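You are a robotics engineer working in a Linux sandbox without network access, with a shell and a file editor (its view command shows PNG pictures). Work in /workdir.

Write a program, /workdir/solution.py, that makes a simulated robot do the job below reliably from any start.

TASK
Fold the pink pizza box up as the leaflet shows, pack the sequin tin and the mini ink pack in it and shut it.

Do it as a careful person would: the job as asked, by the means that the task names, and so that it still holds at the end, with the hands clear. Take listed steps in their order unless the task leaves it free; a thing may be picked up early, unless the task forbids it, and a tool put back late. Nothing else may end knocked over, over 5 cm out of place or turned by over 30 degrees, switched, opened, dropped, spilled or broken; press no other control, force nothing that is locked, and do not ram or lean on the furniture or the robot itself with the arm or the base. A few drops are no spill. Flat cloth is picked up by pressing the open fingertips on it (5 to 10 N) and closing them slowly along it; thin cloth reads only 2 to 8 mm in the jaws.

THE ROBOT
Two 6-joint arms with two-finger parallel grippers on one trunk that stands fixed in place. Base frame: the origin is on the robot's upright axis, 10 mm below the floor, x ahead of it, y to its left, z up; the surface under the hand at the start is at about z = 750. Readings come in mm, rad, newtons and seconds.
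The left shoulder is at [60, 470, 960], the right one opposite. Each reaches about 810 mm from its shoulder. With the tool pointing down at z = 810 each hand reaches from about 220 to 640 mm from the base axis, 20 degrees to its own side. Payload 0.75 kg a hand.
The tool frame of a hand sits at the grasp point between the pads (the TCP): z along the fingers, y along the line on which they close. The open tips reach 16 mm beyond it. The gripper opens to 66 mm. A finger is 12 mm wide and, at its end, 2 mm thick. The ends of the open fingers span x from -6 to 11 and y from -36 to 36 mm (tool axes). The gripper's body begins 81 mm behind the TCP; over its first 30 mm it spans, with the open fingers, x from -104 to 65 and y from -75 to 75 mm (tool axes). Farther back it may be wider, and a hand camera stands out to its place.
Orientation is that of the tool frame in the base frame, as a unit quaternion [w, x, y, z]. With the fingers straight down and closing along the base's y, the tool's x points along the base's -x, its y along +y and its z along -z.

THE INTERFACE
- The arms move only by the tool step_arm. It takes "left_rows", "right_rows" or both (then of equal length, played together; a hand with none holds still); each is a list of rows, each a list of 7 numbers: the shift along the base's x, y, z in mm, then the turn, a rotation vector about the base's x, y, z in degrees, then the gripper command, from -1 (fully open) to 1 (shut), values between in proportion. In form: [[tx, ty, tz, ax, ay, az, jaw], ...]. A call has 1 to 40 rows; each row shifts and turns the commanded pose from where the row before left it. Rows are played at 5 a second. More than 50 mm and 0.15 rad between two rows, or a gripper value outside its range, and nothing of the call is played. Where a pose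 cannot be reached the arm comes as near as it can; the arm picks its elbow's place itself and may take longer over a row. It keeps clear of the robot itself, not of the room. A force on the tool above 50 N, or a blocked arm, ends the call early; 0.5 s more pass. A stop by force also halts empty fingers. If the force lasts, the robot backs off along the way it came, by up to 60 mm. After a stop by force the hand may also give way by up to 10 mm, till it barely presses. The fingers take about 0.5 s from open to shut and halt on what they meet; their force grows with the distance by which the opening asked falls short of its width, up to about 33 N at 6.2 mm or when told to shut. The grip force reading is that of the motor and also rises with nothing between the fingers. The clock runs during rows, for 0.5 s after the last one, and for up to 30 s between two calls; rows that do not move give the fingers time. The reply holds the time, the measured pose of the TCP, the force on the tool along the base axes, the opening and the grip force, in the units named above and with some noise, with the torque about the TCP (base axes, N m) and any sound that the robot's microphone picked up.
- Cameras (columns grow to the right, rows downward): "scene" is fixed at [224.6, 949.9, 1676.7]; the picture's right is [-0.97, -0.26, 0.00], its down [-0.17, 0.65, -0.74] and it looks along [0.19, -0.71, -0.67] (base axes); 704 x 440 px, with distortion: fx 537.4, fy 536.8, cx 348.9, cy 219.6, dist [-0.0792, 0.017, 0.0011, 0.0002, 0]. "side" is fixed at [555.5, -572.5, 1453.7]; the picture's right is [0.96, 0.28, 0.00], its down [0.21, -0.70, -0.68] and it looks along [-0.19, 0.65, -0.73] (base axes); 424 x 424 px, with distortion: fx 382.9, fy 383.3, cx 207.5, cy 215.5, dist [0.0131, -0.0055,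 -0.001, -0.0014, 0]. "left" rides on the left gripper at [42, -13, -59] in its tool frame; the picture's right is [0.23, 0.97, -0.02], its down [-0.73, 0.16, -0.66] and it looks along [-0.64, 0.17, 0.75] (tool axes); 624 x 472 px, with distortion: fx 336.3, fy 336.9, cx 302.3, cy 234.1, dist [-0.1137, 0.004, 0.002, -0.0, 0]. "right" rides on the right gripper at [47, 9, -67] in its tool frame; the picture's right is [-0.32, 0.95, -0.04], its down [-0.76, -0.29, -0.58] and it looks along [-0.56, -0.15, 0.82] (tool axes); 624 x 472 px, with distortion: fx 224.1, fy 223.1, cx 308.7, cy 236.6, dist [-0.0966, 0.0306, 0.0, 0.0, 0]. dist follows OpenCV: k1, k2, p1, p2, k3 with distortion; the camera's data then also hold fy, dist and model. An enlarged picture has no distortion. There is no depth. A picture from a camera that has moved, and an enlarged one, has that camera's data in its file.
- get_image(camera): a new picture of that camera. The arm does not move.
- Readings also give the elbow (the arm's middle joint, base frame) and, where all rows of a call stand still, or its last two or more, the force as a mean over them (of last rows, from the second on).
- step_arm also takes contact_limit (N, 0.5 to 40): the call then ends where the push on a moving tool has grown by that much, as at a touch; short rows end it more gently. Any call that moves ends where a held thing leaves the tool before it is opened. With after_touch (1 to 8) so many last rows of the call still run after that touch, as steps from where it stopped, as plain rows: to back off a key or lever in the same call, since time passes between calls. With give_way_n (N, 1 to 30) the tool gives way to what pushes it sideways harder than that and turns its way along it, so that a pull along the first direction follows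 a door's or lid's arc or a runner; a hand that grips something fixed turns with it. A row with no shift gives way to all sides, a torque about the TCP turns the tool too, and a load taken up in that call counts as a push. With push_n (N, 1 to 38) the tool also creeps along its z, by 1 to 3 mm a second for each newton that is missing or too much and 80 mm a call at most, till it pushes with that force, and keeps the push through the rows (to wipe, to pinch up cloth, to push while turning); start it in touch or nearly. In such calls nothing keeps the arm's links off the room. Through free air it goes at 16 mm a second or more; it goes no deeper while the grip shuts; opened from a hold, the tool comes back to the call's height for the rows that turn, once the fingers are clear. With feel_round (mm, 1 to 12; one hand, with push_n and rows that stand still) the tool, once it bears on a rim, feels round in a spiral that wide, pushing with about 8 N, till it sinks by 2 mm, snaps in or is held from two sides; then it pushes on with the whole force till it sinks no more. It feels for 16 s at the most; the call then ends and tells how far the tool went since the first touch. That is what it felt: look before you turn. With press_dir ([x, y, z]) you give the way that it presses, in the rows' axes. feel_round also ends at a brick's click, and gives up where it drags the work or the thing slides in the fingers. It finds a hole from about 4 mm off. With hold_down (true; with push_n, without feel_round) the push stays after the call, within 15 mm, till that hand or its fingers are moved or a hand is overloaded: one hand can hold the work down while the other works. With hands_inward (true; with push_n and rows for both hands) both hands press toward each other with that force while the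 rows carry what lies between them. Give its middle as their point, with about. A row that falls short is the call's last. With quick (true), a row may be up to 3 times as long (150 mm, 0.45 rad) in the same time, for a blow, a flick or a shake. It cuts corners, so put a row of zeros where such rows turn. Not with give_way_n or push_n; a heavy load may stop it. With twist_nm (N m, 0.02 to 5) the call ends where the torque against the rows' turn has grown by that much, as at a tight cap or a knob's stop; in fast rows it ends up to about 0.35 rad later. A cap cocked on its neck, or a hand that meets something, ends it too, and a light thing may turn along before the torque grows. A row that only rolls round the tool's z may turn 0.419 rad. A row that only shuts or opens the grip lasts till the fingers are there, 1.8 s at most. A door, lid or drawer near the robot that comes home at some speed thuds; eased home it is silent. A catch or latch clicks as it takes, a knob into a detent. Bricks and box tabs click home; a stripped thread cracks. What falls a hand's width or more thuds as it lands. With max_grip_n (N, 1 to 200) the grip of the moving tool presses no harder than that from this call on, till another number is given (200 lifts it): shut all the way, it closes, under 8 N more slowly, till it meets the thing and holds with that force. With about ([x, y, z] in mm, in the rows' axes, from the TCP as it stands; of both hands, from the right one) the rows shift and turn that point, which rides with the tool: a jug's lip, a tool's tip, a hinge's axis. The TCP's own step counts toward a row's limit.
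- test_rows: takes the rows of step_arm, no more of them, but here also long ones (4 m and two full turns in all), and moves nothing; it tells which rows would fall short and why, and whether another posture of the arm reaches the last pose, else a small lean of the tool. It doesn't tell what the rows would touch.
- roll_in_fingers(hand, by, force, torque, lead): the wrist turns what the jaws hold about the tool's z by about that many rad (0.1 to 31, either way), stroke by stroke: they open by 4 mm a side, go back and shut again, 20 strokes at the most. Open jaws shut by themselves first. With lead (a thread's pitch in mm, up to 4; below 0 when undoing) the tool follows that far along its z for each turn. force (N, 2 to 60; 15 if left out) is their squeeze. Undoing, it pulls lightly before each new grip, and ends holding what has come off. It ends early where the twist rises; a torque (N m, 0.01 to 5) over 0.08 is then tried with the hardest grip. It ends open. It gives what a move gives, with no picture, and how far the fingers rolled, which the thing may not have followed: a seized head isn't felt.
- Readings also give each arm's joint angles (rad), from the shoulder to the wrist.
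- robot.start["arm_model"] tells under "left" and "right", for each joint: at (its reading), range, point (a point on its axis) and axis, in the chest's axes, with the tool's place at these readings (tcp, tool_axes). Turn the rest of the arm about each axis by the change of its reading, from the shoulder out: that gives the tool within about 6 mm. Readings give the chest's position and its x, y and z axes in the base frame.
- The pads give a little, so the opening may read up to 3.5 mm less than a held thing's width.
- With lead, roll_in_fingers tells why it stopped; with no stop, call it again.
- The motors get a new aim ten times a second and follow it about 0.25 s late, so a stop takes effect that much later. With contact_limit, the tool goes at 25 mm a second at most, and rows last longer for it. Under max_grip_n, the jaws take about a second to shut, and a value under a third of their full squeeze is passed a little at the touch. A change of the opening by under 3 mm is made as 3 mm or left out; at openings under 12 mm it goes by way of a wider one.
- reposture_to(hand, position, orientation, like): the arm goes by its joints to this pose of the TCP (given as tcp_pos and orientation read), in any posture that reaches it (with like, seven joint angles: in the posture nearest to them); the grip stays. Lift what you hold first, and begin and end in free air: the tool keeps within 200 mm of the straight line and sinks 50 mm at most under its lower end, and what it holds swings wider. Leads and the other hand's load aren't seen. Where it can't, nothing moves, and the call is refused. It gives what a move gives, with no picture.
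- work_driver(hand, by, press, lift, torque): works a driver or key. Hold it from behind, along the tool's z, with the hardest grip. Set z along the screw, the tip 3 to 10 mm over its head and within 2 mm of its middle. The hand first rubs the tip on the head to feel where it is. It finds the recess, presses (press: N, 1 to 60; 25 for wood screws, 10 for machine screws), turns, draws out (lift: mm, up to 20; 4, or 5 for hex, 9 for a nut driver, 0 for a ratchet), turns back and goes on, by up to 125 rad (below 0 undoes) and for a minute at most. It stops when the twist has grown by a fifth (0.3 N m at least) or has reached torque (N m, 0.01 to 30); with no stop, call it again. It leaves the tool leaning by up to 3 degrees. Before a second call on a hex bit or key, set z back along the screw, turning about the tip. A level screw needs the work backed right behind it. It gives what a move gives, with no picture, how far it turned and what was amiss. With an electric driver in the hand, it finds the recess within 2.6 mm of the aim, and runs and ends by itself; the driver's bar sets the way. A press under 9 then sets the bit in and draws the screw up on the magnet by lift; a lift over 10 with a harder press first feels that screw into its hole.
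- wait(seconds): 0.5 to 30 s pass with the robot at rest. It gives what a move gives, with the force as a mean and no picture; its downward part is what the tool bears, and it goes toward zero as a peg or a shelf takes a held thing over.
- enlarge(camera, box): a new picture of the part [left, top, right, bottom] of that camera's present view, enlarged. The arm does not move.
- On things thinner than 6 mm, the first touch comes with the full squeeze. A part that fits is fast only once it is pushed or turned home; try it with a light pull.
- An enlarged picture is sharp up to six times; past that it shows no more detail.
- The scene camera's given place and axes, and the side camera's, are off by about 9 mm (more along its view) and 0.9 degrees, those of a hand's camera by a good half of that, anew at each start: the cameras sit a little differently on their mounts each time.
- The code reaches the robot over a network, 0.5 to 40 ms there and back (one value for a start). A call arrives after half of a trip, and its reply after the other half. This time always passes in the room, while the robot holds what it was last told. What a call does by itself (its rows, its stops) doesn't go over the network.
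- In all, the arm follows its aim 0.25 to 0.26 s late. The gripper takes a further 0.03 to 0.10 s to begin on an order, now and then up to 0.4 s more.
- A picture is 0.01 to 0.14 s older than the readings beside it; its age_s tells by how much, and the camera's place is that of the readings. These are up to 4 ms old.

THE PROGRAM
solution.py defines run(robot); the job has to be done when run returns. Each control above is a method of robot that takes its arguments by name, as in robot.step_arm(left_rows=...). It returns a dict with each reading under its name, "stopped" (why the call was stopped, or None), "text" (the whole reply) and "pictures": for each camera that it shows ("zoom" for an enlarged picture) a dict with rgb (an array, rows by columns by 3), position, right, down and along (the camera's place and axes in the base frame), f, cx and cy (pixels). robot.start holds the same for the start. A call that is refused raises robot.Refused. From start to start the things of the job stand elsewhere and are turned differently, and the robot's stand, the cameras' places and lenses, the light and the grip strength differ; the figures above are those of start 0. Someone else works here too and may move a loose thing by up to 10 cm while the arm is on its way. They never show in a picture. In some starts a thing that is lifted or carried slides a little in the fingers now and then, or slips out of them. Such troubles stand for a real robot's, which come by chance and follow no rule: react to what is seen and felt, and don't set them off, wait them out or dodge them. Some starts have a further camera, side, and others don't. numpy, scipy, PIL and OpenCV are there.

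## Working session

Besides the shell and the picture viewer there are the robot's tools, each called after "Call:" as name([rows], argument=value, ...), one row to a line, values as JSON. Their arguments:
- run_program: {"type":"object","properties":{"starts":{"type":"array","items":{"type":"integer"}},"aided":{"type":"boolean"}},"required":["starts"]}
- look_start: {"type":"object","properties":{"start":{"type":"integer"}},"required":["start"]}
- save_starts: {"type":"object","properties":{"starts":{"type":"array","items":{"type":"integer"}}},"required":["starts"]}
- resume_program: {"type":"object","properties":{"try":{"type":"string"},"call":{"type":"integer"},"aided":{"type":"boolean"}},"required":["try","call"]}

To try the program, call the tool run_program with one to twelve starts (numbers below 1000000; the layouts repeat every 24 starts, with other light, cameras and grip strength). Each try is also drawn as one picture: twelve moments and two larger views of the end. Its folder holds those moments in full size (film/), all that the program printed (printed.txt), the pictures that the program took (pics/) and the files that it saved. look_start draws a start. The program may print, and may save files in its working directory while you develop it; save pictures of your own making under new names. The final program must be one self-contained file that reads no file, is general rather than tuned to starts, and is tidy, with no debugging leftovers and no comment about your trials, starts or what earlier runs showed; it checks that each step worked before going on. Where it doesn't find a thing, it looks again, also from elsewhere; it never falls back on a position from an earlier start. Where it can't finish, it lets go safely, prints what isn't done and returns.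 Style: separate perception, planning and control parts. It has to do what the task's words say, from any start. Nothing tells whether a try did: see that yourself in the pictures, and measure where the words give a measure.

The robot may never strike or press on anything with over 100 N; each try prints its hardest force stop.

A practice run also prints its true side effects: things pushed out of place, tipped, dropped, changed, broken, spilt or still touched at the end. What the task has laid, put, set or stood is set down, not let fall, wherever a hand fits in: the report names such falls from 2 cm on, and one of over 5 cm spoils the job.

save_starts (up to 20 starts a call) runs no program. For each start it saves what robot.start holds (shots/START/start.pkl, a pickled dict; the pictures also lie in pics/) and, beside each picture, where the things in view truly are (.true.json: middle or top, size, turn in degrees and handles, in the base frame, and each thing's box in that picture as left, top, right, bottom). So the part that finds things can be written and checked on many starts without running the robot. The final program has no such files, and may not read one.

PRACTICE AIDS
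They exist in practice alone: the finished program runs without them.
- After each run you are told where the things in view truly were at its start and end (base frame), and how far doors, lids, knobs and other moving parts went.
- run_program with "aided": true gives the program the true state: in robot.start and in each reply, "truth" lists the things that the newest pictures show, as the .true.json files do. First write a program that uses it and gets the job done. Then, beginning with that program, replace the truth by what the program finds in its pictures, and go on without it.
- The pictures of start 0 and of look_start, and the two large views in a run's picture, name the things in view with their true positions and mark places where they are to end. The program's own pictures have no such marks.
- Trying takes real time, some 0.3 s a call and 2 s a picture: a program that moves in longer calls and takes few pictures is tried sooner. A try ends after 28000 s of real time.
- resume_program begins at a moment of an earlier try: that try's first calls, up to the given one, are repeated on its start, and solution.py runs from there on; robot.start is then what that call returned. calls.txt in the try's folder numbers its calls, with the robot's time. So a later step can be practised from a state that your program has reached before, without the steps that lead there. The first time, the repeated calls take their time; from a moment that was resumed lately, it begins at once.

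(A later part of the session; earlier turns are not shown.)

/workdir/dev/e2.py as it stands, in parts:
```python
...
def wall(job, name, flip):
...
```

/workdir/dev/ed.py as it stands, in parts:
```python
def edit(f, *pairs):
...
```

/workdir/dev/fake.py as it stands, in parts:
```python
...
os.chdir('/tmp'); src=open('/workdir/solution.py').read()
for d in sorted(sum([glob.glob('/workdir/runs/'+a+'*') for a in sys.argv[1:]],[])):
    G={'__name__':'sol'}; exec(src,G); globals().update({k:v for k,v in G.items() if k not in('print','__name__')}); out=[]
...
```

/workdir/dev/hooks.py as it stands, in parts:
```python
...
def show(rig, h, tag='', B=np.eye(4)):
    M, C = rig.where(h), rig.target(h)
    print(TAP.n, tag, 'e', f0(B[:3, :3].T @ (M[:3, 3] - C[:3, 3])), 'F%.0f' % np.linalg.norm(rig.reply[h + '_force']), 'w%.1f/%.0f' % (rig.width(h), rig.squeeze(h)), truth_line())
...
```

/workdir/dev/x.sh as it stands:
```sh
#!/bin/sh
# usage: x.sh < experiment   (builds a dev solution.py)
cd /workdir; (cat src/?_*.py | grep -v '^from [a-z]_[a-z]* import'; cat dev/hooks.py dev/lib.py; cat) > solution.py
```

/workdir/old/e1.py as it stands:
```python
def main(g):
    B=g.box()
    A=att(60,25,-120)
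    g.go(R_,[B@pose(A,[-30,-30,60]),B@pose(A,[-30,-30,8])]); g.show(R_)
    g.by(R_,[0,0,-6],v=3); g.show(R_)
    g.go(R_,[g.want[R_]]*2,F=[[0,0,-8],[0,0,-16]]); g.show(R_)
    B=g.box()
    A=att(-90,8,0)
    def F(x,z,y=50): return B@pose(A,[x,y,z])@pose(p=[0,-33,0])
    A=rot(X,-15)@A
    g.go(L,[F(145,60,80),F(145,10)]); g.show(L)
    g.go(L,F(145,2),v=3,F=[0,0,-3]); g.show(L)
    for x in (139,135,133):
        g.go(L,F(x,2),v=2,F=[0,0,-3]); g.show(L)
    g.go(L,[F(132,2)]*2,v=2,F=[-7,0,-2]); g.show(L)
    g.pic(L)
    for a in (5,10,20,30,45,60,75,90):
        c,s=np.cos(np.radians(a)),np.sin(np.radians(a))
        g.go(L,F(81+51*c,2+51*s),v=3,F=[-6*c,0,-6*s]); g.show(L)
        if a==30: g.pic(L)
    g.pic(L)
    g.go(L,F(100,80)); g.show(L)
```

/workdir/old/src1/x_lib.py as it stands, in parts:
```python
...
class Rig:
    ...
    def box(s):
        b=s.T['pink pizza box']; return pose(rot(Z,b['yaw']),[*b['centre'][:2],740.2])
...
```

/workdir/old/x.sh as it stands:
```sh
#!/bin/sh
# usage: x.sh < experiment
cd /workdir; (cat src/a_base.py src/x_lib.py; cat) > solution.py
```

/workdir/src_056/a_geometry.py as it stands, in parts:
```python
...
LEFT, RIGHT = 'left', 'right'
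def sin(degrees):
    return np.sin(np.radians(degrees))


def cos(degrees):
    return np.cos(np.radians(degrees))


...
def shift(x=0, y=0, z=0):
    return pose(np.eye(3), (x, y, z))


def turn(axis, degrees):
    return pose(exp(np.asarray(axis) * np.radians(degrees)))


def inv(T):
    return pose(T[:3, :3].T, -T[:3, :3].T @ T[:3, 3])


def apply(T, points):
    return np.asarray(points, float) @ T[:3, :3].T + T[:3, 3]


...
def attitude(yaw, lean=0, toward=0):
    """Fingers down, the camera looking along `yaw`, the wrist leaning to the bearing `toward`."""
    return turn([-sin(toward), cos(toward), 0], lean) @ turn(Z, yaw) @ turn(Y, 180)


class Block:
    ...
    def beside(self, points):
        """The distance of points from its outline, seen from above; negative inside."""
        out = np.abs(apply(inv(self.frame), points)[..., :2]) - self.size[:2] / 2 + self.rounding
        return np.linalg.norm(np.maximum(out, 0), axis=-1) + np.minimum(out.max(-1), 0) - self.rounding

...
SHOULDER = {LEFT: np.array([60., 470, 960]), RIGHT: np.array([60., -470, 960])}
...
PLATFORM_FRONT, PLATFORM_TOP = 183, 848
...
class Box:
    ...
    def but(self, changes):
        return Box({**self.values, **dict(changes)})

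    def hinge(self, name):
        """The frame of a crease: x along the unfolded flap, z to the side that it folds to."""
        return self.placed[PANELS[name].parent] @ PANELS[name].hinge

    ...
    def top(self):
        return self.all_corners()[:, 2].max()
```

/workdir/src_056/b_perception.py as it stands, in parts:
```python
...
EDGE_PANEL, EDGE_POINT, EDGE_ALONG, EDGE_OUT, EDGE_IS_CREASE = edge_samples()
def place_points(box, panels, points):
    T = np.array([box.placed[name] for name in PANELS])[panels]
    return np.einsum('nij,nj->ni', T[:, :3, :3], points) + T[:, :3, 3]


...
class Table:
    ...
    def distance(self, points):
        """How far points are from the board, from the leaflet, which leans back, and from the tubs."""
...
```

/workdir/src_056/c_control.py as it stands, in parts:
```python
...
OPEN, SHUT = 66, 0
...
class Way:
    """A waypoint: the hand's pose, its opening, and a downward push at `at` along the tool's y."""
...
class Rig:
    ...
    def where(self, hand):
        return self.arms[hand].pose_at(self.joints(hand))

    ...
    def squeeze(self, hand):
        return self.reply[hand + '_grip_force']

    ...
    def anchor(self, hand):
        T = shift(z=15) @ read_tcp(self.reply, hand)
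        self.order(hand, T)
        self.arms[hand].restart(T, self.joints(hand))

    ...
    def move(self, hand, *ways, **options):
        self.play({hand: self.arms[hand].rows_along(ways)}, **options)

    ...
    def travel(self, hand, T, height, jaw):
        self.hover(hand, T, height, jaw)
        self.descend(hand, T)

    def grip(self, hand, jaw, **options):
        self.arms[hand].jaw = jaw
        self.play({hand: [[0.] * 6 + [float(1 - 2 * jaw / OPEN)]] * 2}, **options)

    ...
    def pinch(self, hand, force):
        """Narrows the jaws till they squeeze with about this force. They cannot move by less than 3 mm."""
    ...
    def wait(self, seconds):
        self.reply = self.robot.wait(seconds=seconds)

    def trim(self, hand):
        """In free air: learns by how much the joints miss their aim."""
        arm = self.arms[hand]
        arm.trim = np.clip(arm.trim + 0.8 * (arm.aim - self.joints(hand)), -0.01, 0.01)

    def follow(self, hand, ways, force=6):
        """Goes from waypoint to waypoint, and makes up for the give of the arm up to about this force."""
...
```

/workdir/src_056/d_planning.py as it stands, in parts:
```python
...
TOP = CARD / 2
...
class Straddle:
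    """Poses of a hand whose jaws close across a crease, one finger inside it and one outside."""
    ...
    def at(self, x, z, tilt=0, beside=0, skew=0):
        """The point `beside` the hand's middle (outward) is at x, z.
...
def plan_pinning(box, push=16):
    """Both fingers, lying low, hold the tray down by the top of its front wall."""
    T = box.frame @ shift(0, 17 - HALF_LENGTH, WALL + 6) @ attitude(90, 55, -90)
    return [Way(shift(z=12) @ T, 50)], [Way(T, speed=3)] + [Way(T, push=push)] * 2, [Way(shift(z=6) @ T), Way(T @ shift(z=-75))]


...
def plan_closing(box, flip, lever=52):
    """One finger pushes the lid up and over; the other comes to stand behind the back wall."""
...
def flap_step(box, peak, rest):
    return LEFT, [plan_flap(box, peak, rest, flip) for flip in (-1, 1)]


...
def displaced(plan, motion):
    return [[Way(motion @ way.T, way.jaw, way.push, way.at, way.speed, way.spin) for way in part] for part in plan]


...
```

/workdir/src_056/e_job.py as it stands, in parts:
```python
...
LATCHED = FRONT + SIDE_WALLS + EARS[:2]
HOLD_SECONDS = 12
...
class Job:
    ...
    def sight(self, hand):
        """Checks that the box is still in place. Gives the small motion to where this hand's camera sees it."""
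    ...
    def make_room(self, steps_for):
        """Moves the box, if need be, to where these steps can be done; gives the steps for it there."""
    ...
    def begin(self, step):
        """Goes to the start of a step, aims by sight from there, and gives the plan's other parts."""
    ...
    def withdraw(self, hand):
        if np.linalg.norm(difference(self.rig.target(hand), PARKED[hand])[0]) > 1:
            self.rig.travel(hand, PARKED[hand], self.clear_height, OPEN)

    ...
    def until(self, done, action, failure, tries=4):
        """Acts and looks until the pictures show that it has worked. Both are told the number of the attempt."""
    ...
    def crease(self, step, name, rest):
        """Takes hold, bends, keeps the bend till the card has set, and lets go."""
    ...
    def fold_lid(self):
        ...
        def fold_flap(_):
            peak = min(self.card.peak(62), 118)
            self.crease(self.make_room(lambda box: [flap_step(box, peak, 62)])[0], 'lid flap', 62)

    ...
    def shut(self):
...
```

```bash
cd /workdir/dev && cat ed.py && cp -r ../src ../src_056 && python3 - <<'E'
from ed import edit
edit('a_geometry',("PLATFORM_FRONT, PLATFORM_TOP = 183, 848","PLATFORM_FRONT, PLATFORM_TOP, ARM_FOOT_RADIUS = 183, 848, 130"))
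edit('c_control',
(("    def pinch(self","    def let_go"),'''    def pinch(self, hand, jaw):
        """Narrows the jaws to this, and on by their least step till they squeeze."""
        for narrower in (0, 3.1, 6.2):
            self.grip(hand, jaw - narrower)
            if self.squeeze(hand) > 5.5:
                break

'''),("GRIP_STIFFNESS = 2.8\n",""))
edit('d_planning',
("tilt=42, inset=6):","tilt=42, inset=1.3):"),
("gap + 5, 4, -outer_tip)","gap + 8, 4, -outer_tip)"),
("held), gap + 5, speed=4)","held), gap + 8, speed=4)"),
(("def plan_rolling","def plan_steadying"),'''def plan_rolling(box, skew):
    """One finger pushes the front flap up and rolls it over; then the jaws clamp the doubled wall.

    Halfway over, the finger draws toward the crease: a wall that is dragged inward swings the ears under the flap.
    A flap that is well bent already no longer takes the wall upright, so the other finger then backs the wall.
    """
    hand = Straddle(box, 'front wall', -1, -25)
    bent = np.clip(box['wall top'] + box['inner wall'] - 10, 0, 120)
    behind, most_lean, aside = (25, 42, (22, 0, 0)) if bent < 50 else (3, 58, (34, 0, 18))

    def way(x, z, lean, width, **more):
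        return Way(hand.at(x, z, -lean, -width / 2, skew * max(0, 1 - (lean / 45) ** 2)), width, **more)

    def on_flap(angle, wall=90, behind=behind, speed=4):
        lever = np.interp(angle, (20, 45, 90, 125, 156), (34, 37, 33.5, 34, 46))
        flap = box.but({'front wall': wall, 'wall top': 0.2 * angle, 'inner wall': 0.8 * angle}).hinge('inner wall')
        x, _, z = apply(inv(hand.hinge) @ flap @ turn(Y, -0.8 * angle), (lever, 0, -TOP))
        lean = min(np.interp(angle, (50, 90, 140), (42, 22, 0)) + 90 - wall, most_lean)
        return way(x, z, lean, min(OPEN, (behind - x * sin(wall) + z * cos(wall)) / sin(lean + wall)), speed=speed)

    sweep = [on_flap(bent, wall, speed=6) for wall in np.linspace(box['front wall'], 89, 7)]
    ready = Way(shift(*hand.hinge[:3, :3] @ aside) @ sweep[0].T, sweep[0].jaw)
    roll = [on_flap(a) for a in range(20, 158, 8) if a > bent] + [on_flap(156, 90, gap) for gap in range(behind - 6, 4, -6)]
    clamp = [way(-12, 13, 0, 18), *[Way(way(-5.6, 13, 0, 6.4).T, 4.5)] * 4]
    leave = [Way(clamp[0].T, 24)] * 3 + [Way(shift(z=60) @ clamp[0].T, speed=12)]
    return [ready], sweep, roll, clamp, leave


def plan_latching(box, aside=0):
    """The edge of the shut fingertips lies across the doubled front wall and presses on it, harder and harder."""
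    def over(y, z):
        return box.frame @ shift(62, y - 62.5, z) @ attitude(-70, 38, 37)

    press = [Way(over(aside, 57), push=force, speed=3) for force in (0, 10, 20, 25, 30, 35, 35, 39, 39, 43, 43, 47)]
    return [Way(over(80, 80), SHUT)], [Way(over(0, 70), speed=15)], press, [Way(over(0, 70)), Way(over(80, 85))]


'''),
("def plan_tucking(box, lever=22, bend=122):","def plan_tucking(box, bend, lever=22):"),
('''follow it down into the tray."""''','''follow it down into the tray.

    They bend it no more than they must, for it is the flap's spring that keeps the lid shut.
    """'''),
("ready = way(60, first, 15)","ready = way(60, first, 24)"),
("    home = [way(90, a) for a in np.linspace(77, 90, 5)]\n","    home = [way(90, a) for a in np.linspace(77, 90, 5)] + [Way(way(90, 94).T, push=6)] * 2\n"),
("[Way(home[-1].T @ shift(z=-50))]","[way(90, 86), Way(home[4].T @ shift(z=-50))]"),
(("def closing_steps","def displaced"),'''def closing_steps(box, bend=112):
    return [pinning_step(box), (LEFT, [plan_closing(box, flip) for flip in (1, -1)]), (RIGHT, [plan_tucking(box, bend)])]


'''),
("def wing_step(",'''def pinning_step(box):
    return RIGHT, [plan_pinning(box)]


def wing_step('''),
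("def prying_step(",'''def board_step(board, box):
    """The fingertips keep the board from sliding. They are aimed a little above it; their push brings them down."""
    spots = apply(board.frame, [(x, y, 1) for x in np.linspace(-1, 1, 5) for y in np.linspace(-1, 1, 5)] * np.r_[board.size / 2 - 25, 7])
    spots = sorted(spots, key=lambda spot: np.linalg.norm(spot - board.top))
    return RIGHT, [([Way(shift(z=9) @ T, 30)], [Way(T, speed=3)] + [Way(T, push=force) for force in (5, 10, 15, 18, 18)])
                   for T in (shift(*spot) @ attitude(yaw, 12, -130) for spot in spots for yaw in (90, 0))]


def prying_step('''),
("        platform = np.maximum(points[..., 0] - PLATFORM_FRONT, points[..., 2] - PLATFORM_TOP)\n",
"""        platform = np.minimum(np.maximum(points[..., 0] - PLATFORM_FRONT, points[..., 2] - PLATFORM_TOP),
                              np.linalg.norm((points - SHOULDER[hand])[..., :2], axis=-1) - ARM_FOOT_RADIUS)
"""),
("    def hand_margins(",'''    def under_board(self, box):
        return self.table.board.distance(place_points(box, EDGE_PANEL, EDGE_POINT)).min() < -2

    def hand_margins('''))
edit('d_planning',("def board_step(board, box):","def board_step(board):"))
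edit('a_geometry',("        return np.maximum(self.beside(points), points[..., 2] - self.top[2])",
"""        above = points[..., 2] - self.top[2]
        return np.maximum(self.beside(points), np.where(above > -3, above, -np.inf))"""))
edit('e_job',
("""            self.withdraw(RIGHT)
            self.rig.move(LEFT, *self.begin((LEFT, [plan]))[0])
""","""            if self.space.under_board(self.box):
                self.rig.move(RIGHT, *self.begin(board_step(self.space.table.board))[0])
            else:
                self.withdraw(RIGHT)
            self.rig.move(LEFT, *self.begin((LEFT, [plan]))[0])
            self.withdraw(RIGHT)
"""),
("rig.pinch(LEFT, 9)","rig.pinch(LEFT, rig.arms[LEFT].jaw - 4)"),
("            sweep, over, narrow, clamp, leave = self.begin(rolling)","            sweep, over, clamp, leave = self.begin(rolling)"),
("rig.follow(RIGHT, over + narrow)","rig.follow(RIGHT, over)"),
("plan_rolling(self.box, 0)[4][-1].T","clamp[-1].T"),
("HOLD_SECONDS = 12","CLAMPED = {**dict.fromkeys(LATCHED, 90), 'wall top': 55, 'inner wall': 125}\nHOLD_SECONDS = 12"),
(("        self.box = self.box.but({'x': self.box['x'] + drift[0]","    def fold_back_wall"),'''        self.box = self.box.but({'x': self.box['x'] + drift[0], 'y': self.box['y'] + drift[1], **CLAMPED})
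        (ready,), near, _, leave = plan_latching(self.box)
        rig.travel(LEFT, ready.T, self.clear_height, SHUT)
        for aside in (0, 0, 3, -3, 1.5):
            if rig.clicks >= clicks + 2:
                break
            rig.move(LEFT, *near)
            press, = displaced(plan_latching(self.box, aside)[2:3], self.sight(LEFT))
            rig.trim(LEFT)
            try:
                for way in press:
                    if rig.clicks < clicks + 2 and rig.where(LEFT)[2, 3] > way.T[2, 3] - 12:
                        rig.move(LEFT, way, way)
                        show(rig, LEFT, 'press %d' % way.push)
            except Trouble:
                rig.anchor(LEFT)
        rig.move(LEFT, *leave)

'''),
(("        def fold_flap(_):","    def pack"),'''        def fold_flap(_):
            self.withdraw(RIGHT)
            self.crease(self.make_room(lambda box: [flap_step(box, 94, 53)])[0], 'lid flap', 53)

        self.until(lambda _: self.box['lid flap'] > 38, fold_flap, 'the lid flap does not stay folded')

    def fold_wing(self, side):
        name = side + ' lid wing'

        def fold(attempt):
            peak = min(self.card.peak(96), 157) + 3 * attempt
            pinning, folding = self.make_room(lambda box: [pinning_step(box), wing_step(box, side, peak, 90)])
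            pin, unpin = self.begin(pinning)
            self.rig.move(RIGHT, *pin)
            self.crease(folding, name, 92)
            self.rig.move(RIGHT, *unpin)
            self.withdraw(RIGHT)

        self.until(lambda attempt: self.box[name] > 91 - 1.5 * attempt, fold, f'the {name} does not stay folded')

'''),
("""            if attempt:
                self.fold_lid()
            pinning, closing, tucking = self.make_room(closing_steps)
""","""            pinning, closing, tucking = self.make_room(lambda box: closing_steps(box, 112 + 3 * attempt))
"""),
("""            show(rig, LEFT, 'home')
""","""            rig.wait(HOLD_SECONDS)
            show(rig, LEFT, 'home')
"""))
E
cd .. && dev/x.sh < dev/e1.py && time python3 dev/fake.py 056_start1 056_start8 | cut -c1-900
```

```text
def edit(f, *pairs):
    p='/workdir/'+f; s=open(p).read()
    for a,b in pairs:
        if isinstance(a,tuple):
            i=s.index(a[0]); j=s.index(a[1],i); s=s[:i]+b+s[j:]
        else:
            assert s.count(a)==1,(s.count(a),a); s=s.replace(a,b)
    open(p,'w').write(s)
1 |side >338 280 38 >398 300 36 |fold >338 280 -4 |fron |inne >326 200 28 |back >326 200 -4 |fold >362 200 -12 |pack >290 160 -4 |pack |shut
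13 |side >302 200 -2 >422 240 20 |fold >338 240 -4 |fron |inne >326 140 12 |back |fold >362 140 -12 |pack |pack |shut
8 |side >458 240 -36 Trying again: the left arm cannot reach [380. 297. 775.] >398 300 4 |fold >398 260 -4 |fron |inne >398 120 4 |back |fold |pack >386 100 -4 |pack |shutTraceback (most recent call last):
  File "<stdin>", line 2, in <module>
  File "/workdir/dev/ed.py", line 2, in edit
    p='/workdir/'+f; s=open(p).read()
                       ~~~~^^^
FileNotFoundError: [Errno 2] No such file or directory: '/workdir/a_geometry'

real	0m59.513s
user	0m56.324s
sys	0m3.262s
```

```bash
cd /workdir/dev && sed -i "s#p='/workdir/'+f;#p='/workdir/'+(f if '/' in f else 'src/'+f+'.py');#" ed.py; ls -t /tmp/bash_jobs.*/ | head -3; d=$(ls -dt /tmp/bash_jobs.*/* | head -1); ls -la $d; grep -l "def plan_rolling" -r /tmp/bash_jobs.* /tmp/*.sh 2>/dev/null | head
```

```text
bbd61828b0a7
total 20
drwx------ 2 agent agent 4096 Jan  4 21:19 .
drwx------ 3 agent agent 4096 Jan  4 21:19 ..
-rw-r--r-- 1 agent agent    5 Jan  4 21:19 pid
-rw-r--r-- 1 agent agent    0 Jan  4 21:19 stderr
-rw-r--r-- 1 agent agent   13 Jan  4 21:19 stdout
-rw-r--r-- 1 agent agent  312 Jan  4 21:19 waiter
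```

```bash
cd /workdir/dev && cat > /tmp/e.py <<'E'
import sys; sys.path.append('/workdir/dev')
from ed import edit
edit('a_geometry',("PLATFORM_FRONT, PLATFORM_TOP = 183, 848","PLATFORM_FRONT, PLATFORM_TOP, ARM_FOOT_RADIUS = 183, 848, 130"),
("        return np.maximum(self.beside(points), points[..., 2] - self.top[2])",
"""        above = points[..., 2] - self.top[2]
        return np.maximum(self.beside(points), np.where(above > -3, above, -np.inf))"""))
edit('c_control',
(("    def pinch(self","    def let_go"),'''    def pinch(self, hand):
        """Narrows the jaws till they squeeze lightly. They cannot move by less than 3 mm."""
        for step in (4, 3.1, 3.1):
            self.grip(hand, self.arms[hand].jaw - step)
            if self.squeeze(hand) > 5.5:
                break

'''),("GRIP_STIFFNESS = 2.8\n",""))
edit('d_planning',
("tilt=42, inset=6):","tilt=42, inset=1.3):"),
("gap + 5, 4, -outer_tip)","gap + 8, 4, -outer_tip)"),
("held), gap + 5, speed=4)","held), gap + 8, speed=4)"),
(("def plan_rolling","def plan_steadying"),'''def plan_rolling(box, skew):
    """One finger pushes the front flap up and rolls it over; then the jaws clamp the doubled wall.

    Halfway over, the finger draws toward the crease: a wall that is dragged inward swings the ears under the flap.
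    A flap that is well bent already no longer takes the wall upright, so the other finger then backs the wall.
    """
    hand = Straddle(box, 'front wall', -1, -25)
    bent = np.clip(box['wall top'] + box['inner wall'] - 10, 0, 120)
    behind, most_lean, aside = (25, 42, (22, 0, 0)) if bent < 50 else (3, 58, (34, 0, 18))

    def way(x, z, lean, width, **more):
        return Way(hand.at(x, z, -lean, -width / 2, skew * max(0, 1 - (lean / 45) ** 2)), width, **more)

    def on_flap(angle, wall=90, behind=behind, speed=4):
        lever = np.interp(angle, (20, 45, 90, 125, 156), (34, 37, 33.5, 34, 46))
        crease = box.but({'front wall': wall, 'wall top': 0.2 * angle}).hinge('inner wall')
        x, _, z = apply(inv(hand.hinge) @ crease @ turn(Y, -0.8 * angle), (lever, 0, -TOP))
        lean = min(np.interp(angle, (50, 90, 140), (42, 22, 0)) + 90 - wall, most_lean)
        return way(x, z, lean, min(OPEN, (behind - x * sin(wall) + z * cos(wall)) / sin(lean + wall)), speed=speed)

    sweep = [on_flap(bent, wall, speed=6) for wall in np.linspace(box['front wall'], 89, 7)]
    ready = Way(shift(*hand.hinge[:3, :3] @ aside) @ sweep[0].T, sweep[0].jaw)
    roll = [on_flap(a) for a in range(20, 158, 8) if a > bent] + [on_flap(156, 90, gap) for gap in range(behind - 6, 4, -6)]
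    clamp = [way(-12, 13, 0, 18), *[Way(way(-5.6, 13, 0, 6.4).T, 4.5)] * 4]
    leave = [Way(clamp[0].T, 24)] * 3 + [Way(shift(z=60) @ clamp[0].T, speed=12)]
    return [ready], sweep, roll, clamp, leave


def plan_latching(box, aside=0):
    """The edge of the shut fingertips lies across the doubled front wall and presses on it, harder and harder."""
    def over(y, z):
        return box.frame @ shift(62, y - 62.5, z) @ attitude(-70, 38, 37)

    press = [Way(over(aside, 57), push=force, speed=3) for force in (0, 10, 20, 25, 30, 35, 35, 39, 39, 43, 43, 47)]
    return [Way(over(80, 80), SHUT)], [Way(over(0, 70), speed=15)], press, [Way(over(0, 70)), Way(over(80, 85))]


'''),
("def plan_tucking(box, lever=22, bend=122):","def plan_tucking(box, bend, lever=22):"),
('''follow it down into the tray."""''','''follow it down into the tray.

    They bend it no more than they must, for it is the flap's spring that keeps the lid shut.
    """'''),
("ready = way(60, first, 15)","ready = way(60, first, 24)"),
("    home = [way(90, a) for a in np.linspace(77, 90, 5)]\n","    home = [way(90, a) for a in np.linspace(77, 90, 5)] + [Way(way(90, 94).T, push=6)] * 2\n"),
("[Way(home[-1].T @ shift(z=-50))]","[way(90, 86), Way(way(90, 86).T @ shift(z=-50))]"),
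(("def closing_steps","def displaced"),'''def closing_steps(box, bend=112):
    return [pinning_step(box), (LEFT, [plan_closing(box, flip) for flip in (1, -1)]), (RIGHT, [plan_tucking(box, bend)])]


'''),
("def wing_step(",'''def pinning_step(box):
    return RIGHT, [plan_pinning(box)]


def wing_step('''),
("def prying_step(",'''def board_step(board):
    """The fingertips keep the board from sliding. They are aimed a little above it; their push brings them down."""
    spots = [(x, y, 1) for x in np.linspace(-1, 1, 5) for y in np.linspace(-1, 1, 5)] * np.r_[board.size / 2 - 25, 7]
    poses = (shift(*apply(board.frame, spot)) @ attitude(yaw, 12, -130)
             for spot in sorted(spots, key=np.linalg.norm) for yaw in (90, 0))
    return RIGHT, [([Way(shift(z=9) @ T, 30)], [Way(T, push=force, speed=3) for force in (0, 5, 10, 15, 18, 18)]) for T in poses]


def prying_step('''),
("        platform = np.maximum(points[..., 0] - PLATFORM_FRONT, points[..., 2] - PLATFORM_TOP)\n",
"""        platform = np.minimum(np.maximum(points[..., 0] - PLATFORM_FRONT, points[..., 2] - PLATFORM_TOP),
                              np.linalg.norm((points - SHOULDER[hand])[..., :2], axis=-1) - ARM_FOOT_RADIUS)
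"""),
("    def hand_margins(",'''    def under_board(self, box):
        return self.table.board.distance(place_points(box, EDGE_PANEL, EDGE_POINT)).min() < -2

    def hand_margins('''))
edit('e_job',
("""            self.withdraw(RIGHT)
            self.rig.move(LEFT, *self.begin((LEFT, [plan]))[0])
""","""            if self.space.under_board(self.box):
                self.rig.move(RIGHT, *self.begin(board_step(self.space.table.board))[0])
            else:
                self.withdraw(RIGHT)
            self.rig.move(LEFT, *self.begin((LEFT, [plan]))[0])
            self.withdraw(RIGHT)
"""),
("rig.pinch(LEFT, 9)","rig.pinch(LEFT)"),
("            sweep, over, narrow, clamp, leave = self.begin(rolling)","            sweep, over, clamp, leave = self.begin(rolling)"),
("rig.follow(RIGHT, over + narrow)","rig.follow(RIGHT, over)"),
("plan_rolling(self.box, 0)[4][-1].T","plan_rolling(self.box, 0)[3][-1].T"),
("HOLD_SECONDS = 12","CLAMPED = {**dict.fromkeys(LATCHED, 90), 'wall top': 55, 'inner wall': 125}\nHOLD_SECONDS = 12"),
(("        self.box = self.box.but({'x': self.box['x'] + drift[0]","    def fold_back_wall"),'''        self.box = self.box.but({'x': self.box['x'] + drift[0], 'y': self.box['y'] + drift[1], **CLAMPED})
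        (ready,), near, _, leave = plan_latching(self.box)
        rig.travel(LEFT, ready.T, self.clear_height, SHUT)
        for aside in (0, 0, 3, -3, 1.5):
            if rig.clicks >= clicks + 2:
                break
            rig.move(LEFT, *near)
            press = displaced(plan_latching(self.box, aside), self.sight(LEFT))[2]
            rig.trim(LEFT)
            try:
                for way in press:
                    if rig.clicks < clicks + 2 and rig.where(LEFT)[2, 3] > way.T[2, 3] - 12:
                        rig.move(LEFT, way, way)
                        show(rig, LEFT, 'press %d' % way.push)
            except Trouble:
                rig.anchor(LEFT)
        rig.move(LEFT, *leave)

'''),
(("        def fold_flap(_):","    def pack"),'''        def fold_flap(_):
            self.crease(self.make_room(lambda box: [flap_step(box, 94, 53)])[0], 'lid flap', 53)

        self.until(lambda _: self.box['lid flap'] > 38, fold_flap, 'the lid flap does not stay folded')

    def fold_wing(self, side):
        name = side + ' lid wing'

        def fold(attempt):
            peak = min(self.card.peak(96), 157) + 3 * attempt
            pinning, folding = self.make_room(lambda box: [pinning_step(box), wing_step(box, side, peak, 90)])
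            pin, unpin = self.begin(pinning)
            self.rig.move(RIGHT, *pin)
            self.crease(folding, name, 92)
            self.rig.move(RIGHT, *unpin)
            self.withdraw(RIGHT)

        self.until(lambda attempt: self.box[name] > 91 - 1.5 * attempt, fold, f'the {name} does not stay folded')

'''),
("""            if attempt:
                self.fold_lid()
            pinning, closing, tucking = self.make_room(closing_steps)
""","""            pinning, closing, tucking = self.make_room(lambda box: closing_steps(box, 112 + 3 * attempt))
"""),
("""            show(rig, LEFT, 'home')
""","""            rig.wait(HOLD_SECONDS)
            show(rig, LEFT, 'home')
"""))
E
python3 /tmp/e.py && cd .. && dev/x.sh < dev/e1.py && sed -i "s#'/workdir/runs/'+a+'\*'#'/workdir/runs/'+a#" dev/fake.py && time python3 dev/fake.py '056_start[1238]' 056_start13 | cut -c1-900
```

```text
1 |side >338 280 38 >398 300 36 |fold >362 280 4 |fron >314 300 -4 |inne >326 200 28 |back >326 200 -4 |fold >374 200 -12 |pack >290 160 -4 |pack |shut
13 |side >302 200 -2 >422 240 20 |fold >338 240 -4 |fron |inne >326 160 12 |back |fold >374 160 -12 |pack >314 140 -4 |pack |shut
2 |side >446 300 -4 |fold >422 280 -12 |fron >386 260 -4 |inne >362 160 20 |back |fold >374 160 -12 |pack >362 120 -4 |pack |shut
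3 |side >422 220 20 |fold >362 220 4 |fron |inne >338 160 12 |back |fold >374 160 -12 |pack >362 120 -4 |pack |shut
8 |side >458 240 -36 Trying again: the left arm cannot reach [380. 297. 775.] >398 300 4 |fold >398 260 -4 |fron |inne >374 120 4 |back |fold >374 120 -12 |pack |pack |shut
real	1m30.026s
user	1m25.893s
sys	0m4.067s
```

```bash
cd /workdir && ls && wc -l src/*.py solution.py && tail -20 solution.py
```

```text
dev
old
pics
runs
shots
solution.py
src
src_056
start0
   283 src/a_geometry.py
   605 src/b_perception.py
   244 src/c_control.py
   564 src/d_planning.py
   428 src/e_job.py
  2220 solution.py
  4344 total
    m = _room(space, box, steps)
    if m: print('  move to', f0([m[0][k] for k in ('x', 'y', 'yaw')]))
    else:
        ms = [space.box_margins(box, np.eye(4)[None])[0]] + [space.choose(*st)[1] for st in steps]
        if min(ms) < 5: print('  margins', f0(ms))
    return m
Job.look, Job.find_items, Workspace.plan_room = dev_look, dev_find, dev_room
def snap(job, cam='scene', r=90, at=(0, 0, 30)):
    job.eyes.close_up(cam, apply(job.box.frame, [at]), r)
STAGES = ['survey', 'fold_side_walls', 'fold_ears', 'raise_front_wall', 'roll_inner_wall', 'fold_back_wall', 'fold_lid', 'pack TIN', 'pack INK_PACK', 'shut']
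def after(job, i): pass
def main(robot):
    job, first = load() if RESUME else (Job(robot), 0)
    for i in range(first, min(len(STAGES), STOP + 1)):
        name, *args = STAGES[i].split()
        try: getattr(job, name)(*[globals()[a] for a in args])
        except Trouble as e:
            print('FAILED', name, e); builtins.print('FAILED', name, e); return
        after(job, i); save((job, i + 1), STAGES[i] + ' done')
    builtins.print('DONE')
```

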